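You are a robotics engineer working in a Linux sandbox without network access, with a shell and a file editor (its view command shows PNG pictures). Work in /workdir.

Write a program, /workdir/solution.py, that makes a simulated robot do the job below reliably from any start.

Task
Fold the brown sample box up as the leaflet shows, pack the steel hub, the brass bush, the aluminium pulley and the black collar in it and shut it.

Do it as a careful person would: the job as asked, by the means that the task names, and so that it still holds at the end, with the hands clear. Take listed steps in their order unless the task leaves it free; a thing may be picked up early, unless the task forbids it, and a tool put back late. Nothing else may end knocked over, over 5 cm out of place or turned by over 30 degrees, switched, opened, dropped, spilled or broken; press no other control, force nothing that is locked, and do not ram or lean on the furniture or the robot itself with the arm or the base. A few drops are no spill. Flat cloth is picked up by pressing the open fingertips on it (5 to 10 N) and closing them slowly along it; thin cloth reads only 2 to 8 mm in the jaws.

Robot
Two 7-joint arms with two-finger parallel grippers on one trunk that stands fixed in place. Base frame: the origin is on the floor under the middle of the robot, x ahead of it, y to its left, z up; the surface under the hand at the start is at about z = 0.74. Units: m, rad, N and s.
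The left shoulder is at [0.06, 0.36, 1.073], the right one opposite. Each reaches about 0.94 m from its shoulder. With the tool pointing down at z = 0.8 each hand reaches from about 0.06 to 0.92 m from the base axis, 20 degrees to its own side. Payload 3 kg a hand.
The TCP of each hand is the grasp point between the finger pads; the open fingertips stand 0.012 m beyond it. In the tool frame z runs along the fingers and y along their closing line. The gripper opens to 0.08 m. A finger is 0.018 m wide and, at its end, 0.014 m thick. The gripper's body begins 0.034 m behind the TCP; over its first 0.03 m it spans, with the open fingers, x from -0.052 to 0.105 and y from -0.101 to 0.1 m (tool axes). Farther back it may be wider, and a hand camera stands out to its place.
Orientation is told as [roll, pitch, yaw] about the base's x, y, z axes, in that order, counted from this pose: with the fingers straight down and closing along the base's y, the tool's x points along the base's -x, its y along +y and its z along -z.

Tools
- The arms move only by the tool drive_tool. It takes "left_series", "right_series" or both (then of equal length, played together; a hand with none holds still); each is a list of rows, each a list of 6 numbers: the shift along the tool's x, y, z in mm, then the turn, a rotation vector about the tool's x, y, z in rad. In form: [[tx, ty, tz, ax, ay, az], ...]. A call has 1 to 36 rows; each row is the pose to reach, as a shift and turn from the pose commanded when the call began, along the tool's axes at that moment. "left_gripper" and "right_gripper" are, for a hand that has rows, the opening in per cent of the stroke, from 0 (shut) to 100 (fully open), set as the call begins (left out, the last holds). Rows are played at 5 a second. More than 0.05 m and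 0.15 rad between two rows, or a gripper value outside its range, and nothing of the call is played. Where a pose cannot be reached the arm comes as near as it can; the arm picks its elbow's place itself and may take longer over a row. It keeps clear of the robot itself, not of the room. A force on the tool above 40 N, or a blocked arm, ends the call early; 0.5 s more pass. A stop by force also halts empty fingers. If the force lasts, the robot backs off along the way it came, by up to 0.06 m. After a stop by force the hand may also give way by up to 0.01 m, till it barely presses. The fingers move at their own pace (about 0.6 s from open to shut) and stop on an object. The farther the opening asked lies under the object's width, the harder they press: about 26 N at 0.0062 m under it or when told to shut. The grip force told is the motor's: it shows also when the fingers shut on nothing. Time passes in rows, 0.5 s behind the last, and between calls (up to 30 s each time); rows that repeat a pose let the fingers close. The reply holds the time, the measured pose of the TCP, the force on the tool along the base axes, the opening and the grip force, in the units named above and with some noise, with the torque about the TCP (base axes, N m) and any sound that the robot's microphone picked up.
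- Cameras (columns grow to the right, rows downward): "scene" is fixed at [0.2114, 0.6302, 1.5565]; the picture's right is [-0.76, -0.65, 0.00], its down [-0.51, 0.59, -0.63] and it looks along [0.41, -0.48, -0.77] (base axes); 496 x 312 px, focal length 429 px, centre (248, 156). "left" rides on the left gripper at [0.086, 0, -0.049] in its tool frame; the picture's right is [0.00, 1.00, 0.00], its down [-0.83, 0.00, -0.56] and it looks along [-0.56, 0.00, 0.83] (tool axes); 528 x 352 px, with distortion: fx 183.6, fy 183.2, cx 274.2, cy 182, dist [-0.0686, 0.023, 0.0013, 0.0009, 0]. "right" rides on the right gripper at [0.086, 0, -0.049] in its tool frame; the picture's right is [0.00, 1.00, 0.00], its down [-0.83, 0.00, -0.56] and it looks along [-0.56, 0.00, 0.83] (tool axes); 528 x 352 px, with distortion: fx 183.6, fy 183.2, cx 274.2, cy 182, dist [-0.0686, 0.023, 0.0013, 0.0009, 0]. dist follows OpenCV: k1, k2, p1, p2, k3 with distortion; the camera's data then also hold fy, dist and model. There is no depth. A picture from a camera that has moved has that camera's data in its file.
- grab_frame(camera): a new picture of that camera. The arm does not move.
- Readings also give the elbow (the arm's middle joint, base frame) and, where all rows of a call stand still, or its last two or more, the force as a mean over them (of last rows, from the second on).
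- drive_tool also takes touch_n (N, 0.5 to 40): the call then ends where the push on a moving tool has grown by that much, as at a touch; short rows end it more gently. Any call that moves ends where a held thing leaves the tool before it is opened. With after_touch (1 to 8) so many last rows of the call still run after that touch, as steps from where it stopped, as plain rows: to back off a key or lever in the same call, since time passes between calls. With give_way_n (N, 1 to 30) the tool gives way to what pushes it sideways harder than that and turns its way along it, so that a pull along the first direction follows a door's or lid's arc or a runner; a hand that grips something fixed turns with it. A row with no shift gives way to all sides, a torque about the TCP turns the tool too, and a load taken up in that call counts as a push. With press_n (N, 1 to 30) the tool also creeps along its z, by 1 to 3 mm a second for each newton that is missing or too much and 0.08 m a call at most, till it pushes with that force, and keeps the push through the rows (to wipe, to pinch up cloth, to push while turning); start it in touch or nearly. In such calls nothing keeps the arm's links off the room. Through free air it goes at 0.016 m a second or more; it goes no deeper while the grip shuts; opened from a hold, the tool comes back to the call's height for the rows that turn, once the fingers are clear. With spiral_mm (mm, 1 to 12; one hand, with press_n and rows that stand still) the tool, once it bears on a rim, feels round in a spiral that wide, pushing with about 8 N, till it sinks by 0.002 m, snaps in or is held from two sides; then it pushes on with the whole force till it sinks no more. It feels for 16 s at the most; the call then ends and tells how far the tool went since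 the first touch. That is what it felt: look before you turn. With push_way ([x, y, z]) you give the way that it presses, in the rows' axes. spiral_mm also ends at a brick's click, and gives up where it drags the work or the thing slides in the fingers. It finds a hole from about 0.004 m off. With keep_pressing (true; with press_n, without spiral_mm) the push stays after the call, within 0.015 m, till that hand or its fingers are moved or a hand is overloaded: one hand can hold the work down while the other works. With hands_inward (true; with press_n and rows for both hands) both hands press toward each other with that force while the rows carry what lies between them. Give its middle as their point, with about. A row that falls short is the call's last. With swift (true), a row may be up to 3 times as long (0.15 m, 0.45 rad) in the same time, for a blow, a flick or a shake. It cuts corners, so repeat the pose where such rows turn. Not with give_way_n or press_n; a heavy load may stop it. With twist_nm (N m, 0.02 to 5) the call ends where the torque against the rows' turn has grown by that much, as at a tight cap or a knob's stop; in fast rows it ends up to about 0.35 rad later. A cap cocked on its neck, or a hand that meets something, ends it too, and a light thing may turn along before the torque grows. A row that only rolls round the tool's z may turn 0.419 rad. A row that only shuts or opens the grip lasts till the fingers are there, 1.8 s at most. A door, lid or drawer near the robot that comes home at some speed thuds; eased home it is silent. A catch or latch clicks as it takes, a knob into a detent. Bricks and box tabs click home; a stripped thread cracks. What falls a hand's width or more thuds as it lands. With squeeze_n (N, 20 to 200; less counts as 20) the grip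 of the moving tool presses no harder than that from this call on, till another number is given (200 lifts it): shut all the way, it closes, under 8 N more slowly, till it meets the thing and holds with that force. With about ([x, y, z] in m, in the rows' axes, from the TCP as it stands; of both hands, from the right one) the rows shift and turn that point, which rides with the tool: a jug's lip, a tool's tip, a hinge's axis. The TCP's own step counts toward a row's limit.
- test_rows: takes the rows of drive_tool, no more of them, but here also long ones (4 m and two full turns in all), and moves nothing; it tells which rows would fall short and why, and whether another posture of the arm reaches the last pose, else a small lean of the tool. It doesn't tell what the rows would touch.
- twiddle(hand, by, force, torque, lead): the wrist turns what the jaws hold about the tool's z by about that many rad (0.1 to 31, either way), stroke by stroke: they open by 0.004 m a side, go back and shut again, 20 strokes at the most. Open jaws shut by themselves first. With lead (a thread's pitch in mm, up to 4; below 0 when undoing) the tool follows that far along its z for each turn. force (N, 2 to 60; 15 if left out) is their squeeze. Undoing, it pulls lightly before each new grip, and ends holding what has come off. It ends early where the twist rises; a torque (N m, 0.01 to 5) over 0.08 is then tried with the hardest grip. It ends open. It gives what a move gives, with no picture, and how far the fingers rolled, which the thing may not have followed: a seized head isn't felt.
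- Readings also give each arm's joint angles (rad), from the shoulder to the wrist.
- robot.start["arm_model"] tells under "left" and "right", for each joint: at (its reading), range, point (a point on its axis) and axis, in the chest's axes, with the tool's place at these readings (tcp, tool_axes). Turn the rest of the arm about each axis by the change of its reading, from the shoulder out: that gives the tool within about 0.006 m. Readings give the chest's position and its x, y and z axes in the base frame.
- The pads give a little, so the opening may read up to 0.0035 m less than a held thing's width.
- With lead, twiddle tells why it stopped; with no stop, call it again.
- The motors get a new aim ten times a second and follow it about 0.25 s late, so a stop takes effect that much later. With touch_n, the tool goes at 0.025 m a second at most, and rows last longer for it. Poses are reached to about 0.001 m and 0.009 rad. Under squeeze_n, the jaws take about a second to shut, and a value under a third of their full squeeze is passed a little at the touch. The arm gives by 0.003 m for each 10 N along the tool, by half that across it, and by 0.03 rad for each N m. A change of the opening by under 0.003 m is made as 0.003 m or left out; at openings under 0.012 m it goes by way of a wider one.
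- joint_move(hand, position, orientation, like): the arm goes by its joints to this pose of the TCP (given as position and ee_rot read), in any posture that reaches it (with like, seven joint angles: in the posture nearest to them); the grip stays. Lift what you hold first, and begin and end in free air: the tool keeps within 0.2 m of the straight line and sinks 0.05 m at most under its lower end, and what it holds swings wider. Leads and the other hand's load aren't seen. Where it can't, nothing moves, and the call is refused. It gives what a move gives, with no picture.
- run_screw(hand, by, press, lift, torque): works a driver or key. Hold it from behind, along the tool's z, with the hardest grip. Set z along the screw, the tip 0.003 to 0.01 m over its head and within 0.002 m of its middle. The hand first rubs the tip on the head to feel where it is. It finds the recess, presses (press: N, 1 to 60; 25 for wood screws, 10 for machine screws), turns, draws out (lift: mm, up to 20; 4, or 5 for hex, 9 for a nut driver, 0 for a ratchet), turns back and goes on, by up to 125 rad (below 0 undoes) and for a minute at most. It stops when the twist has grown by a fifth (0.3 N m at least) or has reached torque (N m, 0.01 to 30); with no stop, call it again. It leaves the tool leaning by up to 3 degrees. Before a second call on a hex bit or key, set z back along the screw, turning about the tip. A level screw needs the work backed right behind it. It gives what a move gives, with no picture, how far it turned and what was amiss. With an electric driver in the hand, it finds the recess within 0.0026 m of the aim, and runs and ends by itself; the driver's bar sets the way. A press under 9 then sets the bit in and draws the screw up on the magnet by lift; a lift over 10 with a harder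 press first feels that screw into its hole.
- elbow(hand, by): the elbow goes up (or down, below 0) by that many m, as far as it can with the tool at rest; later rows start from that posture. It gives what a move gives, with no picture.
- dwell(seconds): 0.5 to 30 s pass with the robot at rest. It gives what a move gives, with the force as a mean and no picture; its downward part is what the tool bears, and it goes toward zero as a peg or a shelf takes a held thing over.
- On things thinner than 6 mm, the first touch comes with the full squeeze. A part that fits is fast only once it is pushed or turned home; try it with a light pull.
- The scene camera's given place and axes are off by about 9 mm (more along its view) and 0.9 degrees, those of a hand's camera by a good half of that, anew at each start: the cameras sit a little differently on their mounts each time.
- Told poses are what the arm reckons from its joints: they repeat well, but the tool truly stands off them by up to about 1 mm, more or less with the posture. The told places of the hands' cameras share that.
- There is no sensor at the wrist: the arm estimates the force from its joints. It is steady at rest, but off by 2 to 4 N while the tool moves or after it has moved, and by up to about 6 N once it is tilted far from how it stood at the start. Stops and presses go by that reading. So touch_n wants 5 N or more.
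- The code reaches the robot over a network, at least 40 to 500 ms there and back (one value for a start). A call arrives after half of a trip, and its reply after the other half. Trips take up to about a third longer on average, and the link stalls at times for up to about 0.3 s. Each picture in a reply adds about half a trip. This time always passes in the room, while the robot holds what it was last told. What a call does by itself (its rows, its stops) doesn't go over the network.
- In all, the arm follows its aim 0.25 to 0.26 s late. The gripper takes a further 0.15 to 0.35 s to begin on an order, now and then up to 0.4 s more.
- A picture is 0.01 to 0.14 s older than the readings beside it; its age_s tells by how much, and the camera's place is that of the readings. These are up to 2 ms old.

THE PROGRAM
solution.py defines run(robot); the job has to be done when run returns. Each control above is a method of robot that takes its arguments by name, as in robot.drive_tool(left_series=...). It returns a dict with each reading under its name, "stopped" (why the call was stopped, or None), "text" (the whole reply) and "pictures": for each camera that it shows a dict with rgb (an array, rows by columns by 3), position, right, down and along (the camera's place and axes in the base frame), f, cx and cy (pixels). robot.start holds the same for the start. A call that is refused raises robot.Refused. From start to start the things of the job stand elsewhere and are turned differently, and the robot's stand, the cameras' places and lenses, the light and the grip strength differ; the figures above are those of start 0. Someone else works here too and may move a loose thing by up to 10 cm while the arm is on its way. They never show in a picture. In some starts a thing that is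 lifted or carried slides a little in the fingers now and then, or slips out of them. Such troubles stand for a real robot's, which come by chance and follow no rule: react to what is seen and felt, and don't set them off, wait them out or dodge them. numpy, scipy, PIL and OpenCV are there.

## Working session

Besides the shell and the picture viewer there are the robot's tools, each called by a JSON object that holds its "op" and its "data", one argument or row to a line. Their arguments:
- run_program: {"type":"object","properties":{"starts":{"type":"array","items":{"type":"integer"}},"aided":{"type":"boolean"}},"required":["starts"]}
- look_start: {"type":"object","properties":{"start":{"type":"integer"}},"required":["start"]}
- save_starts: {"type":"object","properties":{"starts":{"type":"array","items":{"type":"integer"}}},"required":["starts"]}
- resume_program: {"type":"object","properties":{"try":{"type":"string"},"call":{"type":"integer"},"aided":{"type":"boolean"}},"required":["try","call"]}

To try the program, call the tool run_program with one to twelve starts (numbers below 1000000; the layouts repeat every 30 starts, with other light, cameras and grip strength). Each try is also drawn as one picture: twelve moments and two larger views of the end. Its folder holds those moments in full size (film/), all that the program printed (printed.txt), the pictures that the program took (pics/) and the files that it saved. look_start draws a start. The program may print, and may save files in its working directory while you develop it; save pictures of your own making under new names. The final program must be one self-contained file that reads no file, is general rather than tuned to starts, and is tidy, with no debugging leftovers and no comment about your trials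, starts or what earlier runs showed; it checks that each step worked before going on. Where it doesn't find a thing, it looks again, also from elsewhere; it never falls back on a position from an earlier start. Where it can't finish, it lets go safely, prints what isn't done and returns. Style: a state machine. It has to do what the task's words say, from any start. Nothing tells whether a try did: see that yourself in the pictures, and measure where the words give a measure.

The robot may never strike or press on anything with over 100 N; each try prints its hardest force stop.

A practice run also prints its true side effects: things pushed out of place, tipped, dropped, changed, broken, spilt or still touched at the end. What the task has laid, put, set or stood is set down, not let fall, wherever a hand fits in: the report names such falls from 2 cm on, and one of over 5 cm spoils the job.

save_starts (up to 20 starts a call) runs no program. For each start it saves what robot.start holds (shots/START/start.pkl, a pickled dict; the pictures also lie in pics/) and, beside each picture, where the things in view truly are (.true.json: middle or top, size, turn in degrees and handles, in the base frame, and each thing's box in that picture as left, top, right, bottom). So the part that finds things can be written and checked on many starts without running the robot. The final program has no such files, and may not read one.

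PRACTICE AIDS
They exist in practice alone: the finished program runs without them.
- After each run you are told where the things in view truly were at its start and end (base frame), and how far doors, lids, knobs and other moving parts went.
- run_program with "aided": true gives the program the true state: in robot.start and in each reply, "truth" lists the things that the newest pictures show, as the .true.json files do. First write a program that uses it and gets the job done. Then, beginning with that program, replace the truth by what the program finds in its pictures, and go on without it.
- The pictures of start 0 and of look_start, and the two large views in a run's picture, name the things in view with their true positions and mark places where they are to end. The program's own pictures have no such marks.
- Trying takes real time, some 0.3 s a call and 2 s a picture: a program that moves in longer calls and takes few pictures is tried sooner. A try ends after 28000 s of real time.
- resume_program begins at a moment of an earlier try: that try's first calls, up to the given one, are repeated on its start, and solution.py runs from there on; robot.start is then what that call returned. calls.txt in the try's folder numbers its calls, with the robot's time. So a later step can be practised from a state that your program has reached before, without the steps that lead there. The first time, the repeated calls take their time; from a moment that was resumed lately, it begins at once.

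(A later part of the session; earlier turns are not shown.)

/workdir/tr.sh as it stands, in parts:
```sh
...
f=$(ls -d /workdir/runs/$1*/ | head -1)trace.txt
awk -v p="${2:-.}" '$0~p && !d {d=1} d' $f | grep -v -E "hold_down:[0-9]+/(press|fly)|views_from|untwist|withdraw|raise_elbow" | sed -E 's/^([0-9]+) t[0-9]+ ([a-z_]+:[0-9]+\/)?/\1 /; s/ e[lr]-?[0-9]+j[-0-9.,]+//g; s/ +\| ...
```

```bash
cd /workdir; cut -c1-300 runs/118_start57/trace.txt | sed -E 's/ e[lr]-?[0-9]+j[-0-9.,]+//g; s/F\([-0-9,]*\)w80//g' | head -50
```

```text
# [669] == shut Ls89 Rs89 Lf90 Rf90 Lb90 Rb90 F90 Top77 In102 B90 Lid92 Lw91 Rw94 Fl88
670 t1629 views_from_above:1425/fly:700 L(-131.9,290.8,384.1) R(7.6,-137.0,206.0) | Ls89 Rs89 Lf90 Rf90 Lb90 Rb90 F90 Top77 In102 B90 Lid92 Lw91 Rw94 Fl88 ow 1 (row 1: joint 5, 6 at its end (1 is at the shoulder); short by 0.031 m and 0.105 rad) [ 0.7 -0.5 -0
671 t1630 views_from_above:1425/fly:700 L(-141.3,306.3,400.8) R(7.0,-135.7,207.8) |  ow 1 (row 1: joint 5, 6 at its end (1 is at the shoulder); short by 0.031 m and 0.105 rad) [ 0.6 -0.6 -0.2  2.4 -0.1  1.3  0.4] [ 1.3 -0.4 -1.   2.6  2.9 -0.6 -3.4]
672 t1631 views_from_above:1425/fly:700 L(-148.0,318.2,412.6) R(7.7,-134.1,208.7) |  ow 1 (row 1: joint 5, 6 at its end (1 is at the shoulder); short by 0.031 m and 0.105 rad) [ 0.6 -0.6 -0.2  2.4 -0.1  1.3  0.4] [ 1.3 -0.4 -1.   2.6  2.9 -0.6 -3.4]
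673 t1631 views_from_above:1425/fly:700 L(-152.3,326.9,422.2) R(8.0,-133.6,209.6) |  ow 1 (row 1: joint 5, 6 at its end (1 is at the shoulder); short by 0.031 m and 0.105 rad) [ 0.6 -0.6 -0.2  2.4 -0.1  1.4  0.4] [ 1.3 -0.4 -0.9  2.6  2.9 -0.6 -3.4]
676 t1633 views_from:1418/fly:700 L(-152.7,326.9,422.5) R(14.4,-124.1,207.0) |  ow 2 (row 2: joint 5, 6 at its end (1 is at the shoulder); short by 0.013 m and 0.105 rad) [ 0.6 -0.6 -0.2  2.4 -0.1  1.4  0.4] [ 1.4 -0.3 -1.   2.5  2.8 -0.6 -3.5]
677 t1634 views_from:1418/fly:700 L(-153.5,327.1,422.3) R(22.7,-112.6,203.7) |  ow 2 (row 2: joint 5, 6 at its end (1 is at the shoulder); short by 0.015 m and 0.122 rad) [ 0.6 -0.6 -0.2  2.4 -0.1  1.4  0.4] [ 1.6 -0.3 -1.2  2.5  2.8 -0.6 -3.6]
678 t1635 views_from:1418/fly:700 L(-153.6,327.2,422.3) R(25.3,-107.1,201.8) |  1 (row 1: joint 5, 6, 7 at its end (1 is at the shoulder); short by 0.007 m and 0.052 rad) [ 0.6 -0.6 -0.2  2.4 -0.1  1.4  0.4] [ 1.6 -0.3 -1.2  2.5  2.9 -0.6 -3.6]
679 t1636 views_from:1418/fly:700 L(-153.2,327.1,422.1) R(30.1,-102.1,198.8) |  ow 1 (row 1: joint 6, 7 at its end (1 is at the shoulder); short by 0.007 m and 0.052 rad) [ 0.6 -0.6 -0.2  2.4 -0.1  1.4  0.4] [ 1.7 -0.3 -1.3  2.5  2.8 -0.6 -3.7]
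681 t1639 views_from:1418/fly:700 L(-138.4,44.2,189.7) R(29.9,-102.0,198.9) |  
# [682] look err(0.3,0.5,-0.0) fit0.98 B90-1 Lid92-0
684 t1643 stand_aside:1431/fly:700 L(-171.3,354.4,449.5) R(29.7,-101.8,198.9) |  
685 t1644 level_lid:1335/fly:700 L(-170.9,354.3,450.2) R(8.6,-59.4,136.2) |  ow 3 (row 3: joint 1, 6 at its end (1 is at the shoulder); short by 0.034 m and 0.087 rad) [ 0.6 -0.6 -0.2  2.3 -0.1  1.4  0.4] [ 2.9 -0.3 -2.3  2.3  2.8 -0.6 -3.4]
686 t1645 level_lid:1335/fly:700 L(-170.8,354.3,450.1) R(6.5,-57.2,131.8) |  row 1 (row 1: joint 1, 6 at its end (1 is at the shoulder); short by 0.03 m and 0.087 rad) [ 0.6 -0.6 -0.2  2.3 -0.1  1.4  0.4] [ 2.9 -0.3 -2.3  2.3  2.7 -0.6 -3.4]
687 t1646 level_lid:1335/fly:700 L(-170.7,354.1,450.2) R(5.6,-56.6,127.8) |  row 1 (row 1: joint 1, 6 at its end (1 is at the shoulder); short by 0.026 m and 0.07 rad) [ 0.6 -0.6 -0.2  2.3 -0.1  1.4  0.4] [ 2.9 -0.3 -2.3  2.3  2.7 -0.6 -3.3]
688 t1647 level_lid:1335/fly:700 L(-170.7,354.3,450.1) R(4.9,-54.8,125.8) |  row 1 (row 1: joint 1, 6 at its end (1 is at the shoulder); short by 0.023 m and 0.07 rad) [ 0.6 -0.6 -0.2  2.3 -0.1  1.4  0.4] [ 2.9 -0.3 -2.3  2.3  2.7 -0.6 -3.3]
!! Setback while shutting the lid: the right hand could not get to its place
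689 t1648 run:1380/withdraw:1399 L(-170.7,354.2,450.2) R(4.8,-54.9,125.8) |  
690 t1650 run:1380/withdraw:1400 L(-170.7,354.1,450.2) R(3.5,-57.4,139.2) |  ow 3 (row 3: joint 1, 6 at its end (1 is at the shoulder); short by 0.009 m and 0.017 rad) [ 0.6 -0.6 -0.2  2.3 -0.1  1.4  0.4] [ 2.9 -0.3 -2.3  2.3  2.8 -0.6 -3.4]
691 t1651 run:1380/withdraw:1401 L(-183.4,379.4,474.1) R(9.6,-70.3,150.5) |  ow 2 (row 2: joint 5, 6 at its end (1 is at the shoulder); short by 0.019 m and 0.017 rad) [ 0.6 -0.7 -0.3  2.3 -0.2  1.5  0.4] [ 2.7 -0.2 -2.2  2.4  2.9 -0.6 -3.5]
692 t1652 withdraw:1403/rise:746 L(-183.5,379.2,473.7) R(9.9,-70.3,154.6) |  row 1 (row 1: joint 5, 6 at its end (1 is at the shoulder); short by 0.03 m and 0.017 rad) [ 0.6 -0.7 -0.3  2.3 -0.2  1.5  0.4] [ 2.7 -0.2 -2.2  2.4  2.9 -0.6 -3.5]
# [692] == shut Ls89 Rs89 Lf90 Rf90 Lb90 Rb90 F90 Top77 In102 B90 Lid92 Lw91 Rw94 Fl88
693 t1652 views_from_above:1425/fly:700 L(-181.4,373.4,469.3) R(10.5,-70.7,164.6) |  row 1 (row 1: joint 5, 6 at its end (1 is at the shoulder); short by 0.02 m and 0.087 rad) [ 0.6 -0.7 -0.2  2.3 -0.1  1.5  0.4] [ 2.6 -0.2 -2.1  2.4  2.9 -0.6 -3.5]
694 t1653 views_from_above:1425/fly:700 L(-178.9,370.1,464.8) R(10.8,-69.9,165.6) |  ow 1 (row 1: joint 5, 6 at its end (1 is at the shoulder); short by 0.028 m and 0.105 rad) [ 0.6 -0.7 -0.2  2.3 -0.1  1.5  0.4] [ 2.6 -0.2 -2.1  2.4  2.9 -0.6 -3.5]
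695 t1654 views_from_above:1425/fly:700 L(-176.1,366.9,462.5) R(10.9,-69.9,165.5) |  ow 1 (row 1: joint 5, 6 at its end (1 is at the shoulder); short by 0.028 m and 0.105 rad) [ 0.6 -0.6 -0.2  2.3 -0.1  1.5  0.4] [ 2.6 -0.2 -2.1  2.4  2.9 -0.6 -3.5]
696 t1655 views_from_above:1425/fly:700 L(-175.0,364.3,459.8) R(11.1,-70.3,166.7) |  ow 1 (row 1: joint 5, 6 at its end (1 is at the shoulder); short by 0.028 m and 0.105 rad) [ 0.6 -0.6 -0.2  2.3 -0.1  1.5  0.4] [ 2.6 -0.2 -2.   2.4  2.9 -0.6 -3.5]
697 t1662 untwist:728/<lambda>:1887 L(-174.9,364.5,459.7) R(36.7,-57.4,450.1) |  [ 0.6 -0.6 -0.2  2.3 -0.1  1.5  0.4] [-1.2 -1.3  0.8  2.2  0.9  2.  -0.5]
700 t1668 views_from:1418/fly:700 L(-176.2,363.9,459.8) R(140.9,40.4,190.4) | B87 
701 t1670 raise_elbow:718/<lambda>:1887 L(-176.0,363.7,459.8) R(140.7,40.6,190.0) |  right hand out of reach, approached as far as the arm can: row 1
703 t1673 views_from:1418/fly:700 L(-137.7,40.2,188.9) R(140.8,40.6,190.1) |  
# [704] look err(0.0,0.4,-0.1) fit0.86 B87+1 Lid92+2
706 t1677 stand_aside:1431/fly:700 L(-171.1,353.4,450.0) R(140.4,40.6,190.2) |  
707 t1681 level_lid:1335/fly:700 L(-169.7,353.9,449.9) R(0.3,-39.2,109.8) | B90 
708 t1683 shut:1814/level_lid:1336 L(-169.8,353.8,450.0) R(0.1,-39.4,70.2) |  
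709 t1688 shut:1814/level_lid:1337 L(-169.8,353.8,449.9) R(0.2,-39.0,50.7) | Lid93 Fl87 
710 t1698 level_lid:1338/wait:626 L(-169.8,353.8,449.9) R(0.2,-38.9,50.5) |  
711 t1702 shut:1814/level_lid:1339 L(-169.8,353.7,450.0) R(0.2,-39.4,64.6) |  
712 t1703 level_lid:1340/rise:746 L(-169.4,353.8,449.9) R(0.9,-39.3,107.9) |  
713 t1704 views_from_above:1422/rise:746 L(-169.4,354.0,449.7) R(0.9,-38.9,147.9) |  
714 t1707 views_from_above:1425/fly:700 L(-169.7,353.8,449.9) R(36.6,-58.2,450.1) |  
715 t1709 raise_elbow:718/<lambda>:1887 L(-169.7,353.8,449.9) R(36.6,-57.5,449.7) |  right hand out of reach, approached as far as the arm can: row 1
716 t1712 untwist:728/<lambda>:1887 L(-169.8,353.8,450.0) R(36.6,-57.6,449.6) |  [ 0.6 -0.6 -0.2  2.3 -0.1  1.4  0.4] [-1.2 -1.4  0.8  2.2  0.9  2.  -0.5]
719 t1718 views_from:1418/fly:700 L(-170.8,353.3,449.9) R(140.9,40.6,190.7) | B87 
720 t1720 raise_elbow:718/<lambda>:1887 L(-170.8,353.1,450.0) R(140.9,40.3,190.4) |  right hand out of reach, approached as far as the arm can: row 1
722 t1723 views_from:1418/fly:700 L(-137.8,40.8,189.2) R(140.7,40.5,190.5) |  
# [723] look err(-0.3,0.4,-0.1) fit0.86 B87+1 Lid93-3
# [724] end Ls89 Rs89 Lf90 Rf90 Lb90 Rb89 F90 Top77 In102 B87 Lid93 Lw91 Rw94 Fl87 clicks0 [-35.2  27.1  13. ] [36.4 27.6 13. ] [-34.3 -32.   13. ] [ 37.2 -29.2  11. ]
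```

```bash
cd /workdir && ls && cat mk.sh && wc -l src/*.py
```

```text
__pycache__
at.sh
dev.py
ed.py
eye.py
fing.pkl
kin.py
last.sh
lay.py
lib.py
mk.sh
mkprobe.sh
pics
probe.py
runs
shots
solution.py
src
start0
steps.py
tr.sh
v
vis.py
x.py
#!/bin/bash
# ./mk.sh final | ./mk.sh dev 'OPT=..;OPT=..' [patch.py]
cd /workdir; cat src/[a-z]_*.py > solution.py
if [ "$1" = dev ]; then cat dev.py >> solution.py; echo "TRUE_ANGLES=False;STOP=None;RESUME=None;TRIES=0;$2" >> solution.py; [ -n "$3" ] && cat $3 >> solution.py; fi
python3 -c "exec(open('solution.py').read())"
   95 src/a_geometry.py
  113 src/b_box.py
  188 src/c_vision.py
  161 src/d_bench.py
  215 src/e_arms.py
  197 src/f_plan.py
  373 src/g_folds.py
  479 src/h_job.py
 1821 total
```

```bash
cd /workdir && cat src/g_folds.py
```

```text
# ---------------------------------------------------------------- folding

class Folder:
    """The hand motions that fold the card. `base` is always the box frame.

    A crease springs back by about two fifths, so it is bent far beyond its place and held there.
    """

    SETTING_TIME = 10

    def __init__(self, arms):
        self.arms = arms
        self.level = dict.fromkeys(HANDS, 0.6)   # the height at which each hand last felt the table

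    def hold_down(self, hand, base, place, azimuth, lean=0.0, newtons=22, width=56):
        """Keeps the card from sliding, with two fingertips that hover over it."""
        def pose_at(height):
            return self.holder(base, place, azimuth, lean, height)

        self.arms.fly({hand: pose_at(30)}, jaws={hand: width})
        self.arms.press(hand, pose_at, CARD + self.level[hand], newtons)

    @staticmethod
    def holder(base, place, azimuth, lean, height):
        return tool(base, attitude(azimuth, *lean * unit(azimuth)), (*place, height), CAMERA_EDGE if lean else TIP)

    @staticmethod
    def fingers(edge, span, first, second, lean):
        """Puts the backs of the two fingertips at (outward, height) from a crease, leaning outward."""
        (x1, z1), (x2, z2) = first, second
        rotation = spin(Z, np.degrees((x2 - x1) / span)) @ spin(X, np.degrees((z1 - z2) / span)) @ attitude(0, lean)
        return tool(edge, rotation, ((x1 + x2) / 2, 0, (z1 + z2) / 2 + 0.31 * max(lean, 0)), BACK_EDGE)

    def feel_edge(self, hand, edge, length, width, newtons, lead):
        """Slides the first finger along the table against the card's edge.

        Gives the aim that bears on the edge with that force, as (distance from the crease, height of the table).
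        """
        arms, span = self.arms, width + 20

        def height():
            return carry(arms.pose(hand), BACK_EDGE)[2]

        def hover(z):
            return self.fingers(edge, span, (length + 5, z), (length + 5 + lead, z), -2)

        def slide(x, z):
            arms.move({hand: self.fingers(edge, span, (x, z - 0.7), (x + lead, z + 0.8), -2)}, CREEP)

        arms.fly({hand: hover(30)}, jaws={hand: width})
        arms.move({hand: hover(self.level[hand] + 3.5)}, WARY)
        sag = np.clip(0.7 * (self.level[hand] + 3.7 - height()), -0.5, 1.2)
        arms.move({hand: hover(self.level[hand] + sag - 2.5)}, CREEP)
        self.level[hand] = height()
        level = self.level[hand] + sag
        slide(length + 5, level)
        x = length - 1
        for _ in range(7):
            slide(x, level)
            level -= np.clip(height() - self.level[hand] - 1.2, 0, 1)      # pushing makes the hand ride up
            lacking = newtons - edge[:3, 0] @ arms.force(hand)
            if lacking < 1:
                return x, level
            x -= min(2, lacking / 1.5)
        raise Setback('the edge of the card was not felt')

    def lift_edge(self, hand, edge, length, width=32):
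        """Raises a flat panel: the fingers take turns to rub its edge upward, then swing it up."""
        lead = 5
        x, level = self.feel_edge(hand, edge, length, width, 14, lead)
        low, high = level + 1.5, level + 5

        def at(first, second, lean):
            return self.fingers(edge, width + 20, first, second, lean)

        def first_lifts(x, lean):
            return [at((x, high), (x + lead, low), lean), at((x, high), (x, low), lean),
                    at((x + lead, high), (x, low), lean)]

        def second_lifts(x, lean):
            return [at((x + lead, low), (x, high), lean), at((x, low), (x, high), lean),
                    at((x, low), (x + lead, high), lean)]

        def swung(x, angle):
            dx, dz = length * (unit(angle) - (cos(12), 10 / length))
            return at((x + lead + dx, high + dz), (x + dx, low + dz), 5)

        self.arms.move({hand: first_lifts(x - 0.3, -2) + second_lifts(x - 1.2, 5) + first_lifts(x - 2, 5)}, CREEP, 0.85)
        self.arms.move({hand: [swung(x - 1.5, angle) for angle in np.linspace(np.degrees(10 / length), 50, 12)]}, 1.5)
        self.arms.move({hand: [at((length + 12, z), (length + 12, z), 0) for z in (15, 45)]}, BRISK)

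    def fold_panel(self, worker, edge, length, angle, top, base, *hold):
        """One hand holds the card down while the other raises a panel and, given a `top`, creases it."""
        holder = OTHER[worker]
        # The worker hovers as near as it will come, so that the holding arm makes room while it can still move.
        for height, outward in ((100, 20), (65, -12)):
            self.arms.fly({holder: self.holder(base, *hold, height),
                           worker: tool(edge, attitude(0), (length + outward, 0, height))})
        self.hold_down(holder, base, *hold)
        if angle < 12:
            self.lift_edge(worker, edge, length)
        if top:
            self.crease(worker, edge, length, np.clip(angle, 15, 55), top)
        self.arms.rise(100, step=BRISK)

    def crease(self, hand, edge, length, start, top):
        """Bends a raised panel from `start` to `top` degrees, first by its edge and then by its face."""
        def path(*places):
            return {hand: [tool(edge, attitude(0, lean), (x, 0, z), BACK_EDGE) for x, z, lean in places]}

        def on_edge(angle, squeeze):
            return length * cos(angle) + 1.5 * sin(angle) - squeeze, max(4, length * sin(angle) - 10), 0

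        def on_face(angle):
            radius, over = 8 + 0.515 * length, max(angle - 90, 0)
            return (radius * cos(angle) + 1.5 * sin(angle) - 2,
                    1.5 + radius * sin(angle) - 1.5 * cos(angle) - over / 30, np.clip(over / 2, 15, 20))

        arms, outside = self.arms, on_edge(start - 5, -8)
        arms.move(path((outside[0], 60, 0)), BRISK, jaws={hand: 32})
        arms.move(path(outside, on_edge(start, -3)), WARY)
        arms.move(path(*(on_edge(angle, 4) for angle in np.linspace(start, 60, 6))), 1.0)
        arms.move(path(on_face(80), *map(on_face, np.linspace(90, top, 7))), SLOW)
        arms.wait(self.SETTING_TIME)
        arms.move(path(*map(on_face, np.linspace(top, 80, 6)), (length - 10, 32, 0), (length - 5, 90, 0)), WARY)

    def set_sides(self, edges):
        """Nudges the sides to a slight outward lean, at which the ears prop the fold of the front wall."""
        def poses(*places):
            return {hand: [tool(edge, attitude(0, 8), (x, 0, z), BACK_EDGE) for x, z in places]
                    for hand, edge in edges.items()}

        self.arms.fly({hand: path[0] for hand, path in poses((24, 80)).items()}, jaws=dict.fromkeys(edges, 70))
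        self.arms.move(poses((24, 38), (16, 38)), WARY)
        self.arms.move(poses((5.2, 38)), 1.5, rest=2)
        self.arms.move(poses((24, 38), (24, 90)), WARY)

    def turn_ears(self, base, end, ears, top):
        """Swings the ears at the front (end -1) or back (end 1) inward; `ears` holds (sign, angle of its side)."""
        worker = 'right' if end < 0 else 'left'
        held_at = (0, 160 if end < 0 else -115)

        def pushing(sign, side, angle, height=11.0, gap=0.0):
            along, outward = unit(angle + 90) * (sign, end), unit(angle) * (sign, end)
            lean = np.interp(angle, (40, 90), (14, 2))
            crease = np.array([sign * (HALF_X + 9.5 * cos(side) / sin(side)), end * EAR_Y])
            return tool(base, attitude(bearing(outward), *lean * outward),
                        (*(crease + 40 * along + (1.5 + gap) * outward), height + 0.16 * lean), BACK_EDGE)

        self.arms.fly({OTHER[worker]: self.holder(base, held_at, -90 * end, 0, 100),
                       worker: pushing(*ears[0], 0, 90, 20)}, jaws={worker: 0})
        self.hold_down(OTHER[worker], base, held_at, -90 * end, newtons=16, width=STROKE)
        for ear in ears:
            self.arms.fly({worker: pushing(*ear, 0, 70, 20)})
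            self.arms.move({worker: [pushing(*ear, 0, gap=20), pushing(*ear, 0, gap=8)]}, WARY)
            self.arms.move({worker: [pushing(*ear, angle) for angle in np.linspace(0, top, 34)]}, 4.0)
            self.arms.wait(self.SETTING_TIME)
            self.arms.move({worker: [pushing(*ear, angle) for angle in np.linspace(top, 70, 10)]
                            + [pushing(*ear, 70, 70)]}, BRISK)
        self.arms.rise(100, step=BRISK)

    @staticmethod
    def on_inner_wall(front, top, inner, along):
        """A point on the outer face of the inner wall, as (distance before the box's middle, height)."""
        slope = front + top + inner
        return ((HALF_Y, CARD / 2) + WALL * unit(front) + WALL_TOP * unit(front + top)
                + along * unit(slope) + CARD / 2 * unit(slope - 90))

    def raise_front(self, base, box):
        """Lifts the front wall by the edge of the inner wall and gives its creases a first bend."""
        arms, edge, length = self.arms, base @ flat(0, 0, -90), 179.5

        def at(*places):
            return [tool(edge, attitude(0), (x, 0, z), BACK_EDGE) for x, z in places]

        def both(first, second):
            return self.fingers(edge, 100, first, second, -2)

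        def on_edge(angle):
            x, z = self.on_inner_wall(angle, 0.46 * angle, 0.46 * angle, INNER) + (squeeze, 0)
            z, lead = low + max(0, z - 4), 4 * max(0, 1 - angle / 25)
            return (x + lead, z + lead), (x, z)

        arms.fly({'left': self.holder(base, (0, 160), 90, 0, 100), 'right': at((195, 100))[0]}, jaws={'right': STROKE})
        self.hold_down('left', base, (0, 160), 90, newtons=18, width=STROKE)
        if box['front'] + box['top'] < 20:
            x, level = self.feel_edge('right', edge, length, STROKE, 8, 4)
            squeeze, low = x - length, level - 0.7
            arms.move({'right': [both((x + first, low + 4), (x + second, low))
                                 for first, second in ((0, 4), (0, 0), (4, 0))]}, CREEP)
            arms.move({'right': [both(*on_edge(angle)) for angle in np.linspace(1.5, 32, 16)]}, 3.0)
            # The fingers take turns to step down, so that the edge cannot slip from under them.
            x, z = on_edge(32)[1]
            steps = [(x, z), (x + 5, z), (x + 5, z - 8), (x, z - 8)]
            arms.move({'right': [both(step, steps[0]) for step in steps] + [both(steps[-1], step) for step in steps]},
                      SLOW, 1.5)
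        else:
            x, z = self.on_inner_wall(box['front'], box['top'], 0, INNER)
            arms.move({'right': at((x + 15, max(z - 12, 4)), (x - 4, max(z - 12, 4)), (143, 60))}, 3.0)
        for place in ((118, 65), (95, 73)):
            arms.move({'right': at(place)}, 3.0)
            arms.wait(self.SETTING_TIME / 2)
        arms.move({'right': at((150, 73), (160, 100))}, 10.0)
        arms.rise(100, step=BRISK)

    @staticmethod
    def over_front(base, inner_finger, height, width):
        """The right hand across the front wall, its inner finger that far before the box's middle."""
        return tool(base, attitude(0, -4), (0, -inner_finger - width / 2, height))

    def roll_front(self, base, box):
        """Rolls the inner wall over the ears with one finger and clamps it against the front wall."""
        arms = self.arms

        def pushing(front, top, inner, back=0.0, up=0.0):
            slope = front + top + inner
            x, z = self.on_inner_wall(front, top, inner, 36)
            return self.over_front(base, x + 7 + 7 * sin(slope) * abs(sin(slope)) + back,
                                   z + 7 * abs(sin(slope) * cos(slope)) + up, 48)

        def astride(outer_finger, height, width):
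            return tool(base, attitude(0, -4, -25), (0, -outer_finger, height), (0, width / 2, 12))

        rest = box['front'] - 5, box['top'], box['inner']
        bent_over = sum(rest) > 115
        arms.fly({'left': self.holder(base, (0, 160), 90, 0, 100),
                  'right': astride(130, 100, 60) if bent_over else pushing(*rest, back=20, up=55)},
                 jaws={'right': 60 if bent_over else 48})
        self.hold_down('left', base, (0, 160), 90, newtons=18, width=STROKE)
        if bent_over:
            arms.move({'right': [astride(130, 36, 60), astride(80, 36, 60)]}, 4.0)
            arms.move({'right': astride(80, 38, 36)}, 3.0, jaws={'right': 36}, rest=2)
        else:
            arms.move({'right': pushing(*rest, back=15)}, WARY)
            arms.move({'right': [pushing(*angles) for angles in (rest, (62, 40, 3), (75, 48, 8), (88, 55, 12))]}, 4.0)
            arms.move({'right': [pushing(89, 65, 13), pushing(89, 75, 15)]}, SLOW)
            arms.move({'right': [self.over_front(base, 40, 45, 48), self.over_front(base, 40, 38, 48)]}, SLOW)
        arms.move({'right': self.over_front(base, 42, 38, 36)}, SLOW, 2.0, jaws={'right': 36}, rest=2)
        arms.move({'right': self.over_front(base, 42, 22, 36)}, SLOW)
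        for width in (28, 21, 16):
            arms.move({'right': self.over_front(base, 78.3 - width, 20, width)}, SLOW, jaws={'right': width}, rest=2)

    def press_front(self, base, latched=False):
        """The jaws guide the double wall without gripping it, while the palm presses its tabs home."""
        arms, clicks = self.arms, self.arms.clicks

        def at(height, width=10.0):
            return {'right': self.over_front(base, 78.8 - width, self.level['right'] + height, width)}

        def pressed_home(newtons):
            height, unloaded = 7.0, arms.force('right')[2]
            for _ in range(6):
                arms.move(at(height), CREEP if height == 7 else 1.0, rest=2)
                load = arms.force('right')[2] - unloaded
                if load > (12 if arms.clicks > clicks else newtons - 3):
                    break
                height -= min((newtons - load) / 3.2, 2.5)
            return latched or arms.clicks > clicks

        for attempt in range(6):
            arms.move(at(13, 16), SLOW, jaws={'right': 16}, rest=2)
            arms.move(at(12), SLOW, jaws={'right': 12.1}, rest=6)
            if pressed_home(23):
                break
            # Tabs that stand on the rims of their slots drop in when the loaded wall is pinched.
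            arms.grip('right', 0, squeeze_n=20)
            arms.move(at(7.5), 1.0)
            arms.grip('right', 13)
            if pressed_home(min(27 + attempt, 31)):
                break
        arms.move(at(13), SLOW, jaws={'right': 18}, rest=2)
        arms.rise(100, ['right'], WARY)
        arms.rise(100, step=BRISK)

    @staticmethod
    def on_lid(back, lid, along, off=CARD / 2):
        """A point outside the lid, as (y, height)."""
        return (HALF_Y, CARD / 2) + WALL * unit(back) + along * unit(back + lid) + off * unit(back + lid - 90)

    def raise_back(self, base):
        """Tips the tray to get a finger under the lid, and creases the back wall upright."""
        arms = self.arms

        def under(y, height):
            return tool(base, attitude(-90, 0, 40), (0, y, height), CAMERA_EDGE)

        def lifting(*angles):
            return [under(*self.on_lid(back, lid, 126)) for back, lid in angles]

        pinch = tool(base, attitude(0), (0, -73.3, 12))
        tipped = base @ pivot(np.array([0, -78.0, 0]), X, 10) @ np.linalg.inv(base) @ frame(origin=(0, 0, 1)) @ pinch
        arms.fly({'right': frame(origin=(0, 0, 65)) @ pinch, 'left': under(320, 90)}, jaws={'right': 40, 'left': 0})
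        arms.move({'right': pinch, 'left': under(312, 30)}, WARY)
        arms.grip('right', 0, squeeze_n=40)
        if not 6 < arms.width('right') < 13:
            raise Setback('the front wall was not gripped')
        arms.move({'right': tipped}, turn=1.2)
        arms.move({'left': [under(290, 17), under(254, 17)]}, WARY)
        arms.move({'right': pinch, 'left': under(254, 19)}, turn=1.2)
        arms.move({'left': lifting((3, 5), (10, 9), (20, 12), (35, 13), (50, 13), (65, 13), (80, 12), (90, 12))}, 8.0)
        arms.wait(self.SETTING_TIME)
        arms.move({'left': lifting((75, 5), (60, 0), (45, 0), (28, 0)) + [under(320, 110)]}, 15.0)
        arms.grip('right', 14.5)
        self.press_front(base, latched=True)

    def shut_lid(self, base, box):
        """Swings the lid over with the left hand and tucks its flap in with the right."""
        arms, width = self.arms, 60

        def fork(back, lid, along, gap=0.0, opening=width):
            """The forward finger of the left hand on the lid."""
            rotation, normal = attitude(180, 0, 40), np.array([0, *unit(back + lid - 90)])
            place = (0, *self.on_lid(back, lid, along)) + normal * (gap + 7 * abs(normal @ rotation[:, 1]))
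            return tool(base, rotation, place, (0, -opening / 2 - 7, 12))

        def astride(lid):
            """One finger of the left hand behind the back wall and the other on the lid."""
            behind = np.array([HALF_Y + 1.7, 38])
            front = min((self.on_lid(90, lid, along) for along in np.arange(30, 70, 0.1)),
                        key=lambda point: abs(np.linalg.norm(point - behind) - width))
            return tool(base, attitude(180, 0, 180 - bearing(front - behind) % 360), (0, *(front + behind) / 2))

        def finger(y, height, lean=18):
            return tool(base, attitude(-90, 0, -lean), (0, y, height), BACK_EDGE)

        def on_flap(lid, flap, off=CARD / 2):
            slope = 90 + lid + flap
            return finger(*(self.on_lid(90, lid, LID, 0) + 25 * unit(slope) + off * unit(slope - 90)))

        rest, bent = box['back'] - 5, max(box['lid'] - 5, 0)
        arms.rise(240, ['left'])
        arms.fly({'left': tool(base, attitude(180), (0, 290, 240))}, jaws={'left': width})
        arms.fly({'right': finger(-95, 80), 'left': fork(rest, bent, 200, 60)}, jaws={'right': 70})
        # The right fingers stand against the front wall, so that the box cannot slide away from the left.
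        arms.move({'right': [finger(-95, 42), finger(-84, 42)]}, WARY)
        arms.move({'right': finger(-78.5, 42)}, 1.0)
        arms.fly({'left': fork(rest, bent, 126, 15)})
        swing = [(back, min(12, 3 + (back - rest) / 2), 126) for back in np.linspace(rest + 2, 80, 4)]
        arms.move({'left': [fork(back, max(lid, bent), along)
                            for back, lid, along in swing + [(90, 14, 124), (90, 32, 115)]]}, WARY)
        arms.move({'right': finger(-105, 65)}, WARY)
        arms.move({'right': finger(-120, 110, 6)}, jaws={'right': 0})
        # Wide open, the rear finger comes down clear of the back wall; closing, it sets the wall upright.
        arms.move({'left': [fork(90, max(lid, bent), along, opening=STROKE)
                            for lid, along in ((42, 100), (52, 80), (58, 69))]}, 3.0, jaws={'left': STROKE})
        arms.grip('left', width)
        gives = dict.fromkeys(HANDS, np.zeros(3))
        arms.strain({'left': astride(60)}, gives)
        arms.move({'right': on_flap(60, box['flap'], 16)}, 10.0)
        arms.move({'right': on_flap(60, box['flap'])}, SLOW)
        for lid, flap in ((61, 80), (63, 95), (67, 102), (72, 103), (77, 103)):
            arms.strain({'left': astride(lid), 'right': on_flap(lid, flap)}, gives)
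        arms.move({'right': finger(-95, 62)}, SLOW)
        arms.move({'right': finger(-125, 90, 6)}, BRISK)
        for lid in (83, 88):
            arms.strain({'left': astride(lid)}, gives)
        arms.wait(self.SETTING_TIME)
        arms.move({'left': tool(base, attitude(180, 0, 12), (0, 60, 75))}, SLOW)
        arms.rise(120)

    def level_lid(self, base):
        """Presses the front of the shut lid down until it is flush with the walls."""
        def above(height):
            return tool(base, attitude(-90), (0, -40, height))

        self.arms.fly({'right': above(110)}, jaws={'right': STROKE})
        self.arms.move({'right': above(70)}, WARY)
        self.arms.move({'right': above(self.level['right'] + WALL + CARD - 1)}, 1.0)
        self.arms.wait(self.SETTING_TIME)
        self.arms.move({'right': above(65)}, 1.0)
        self.arms.rise(120)
```

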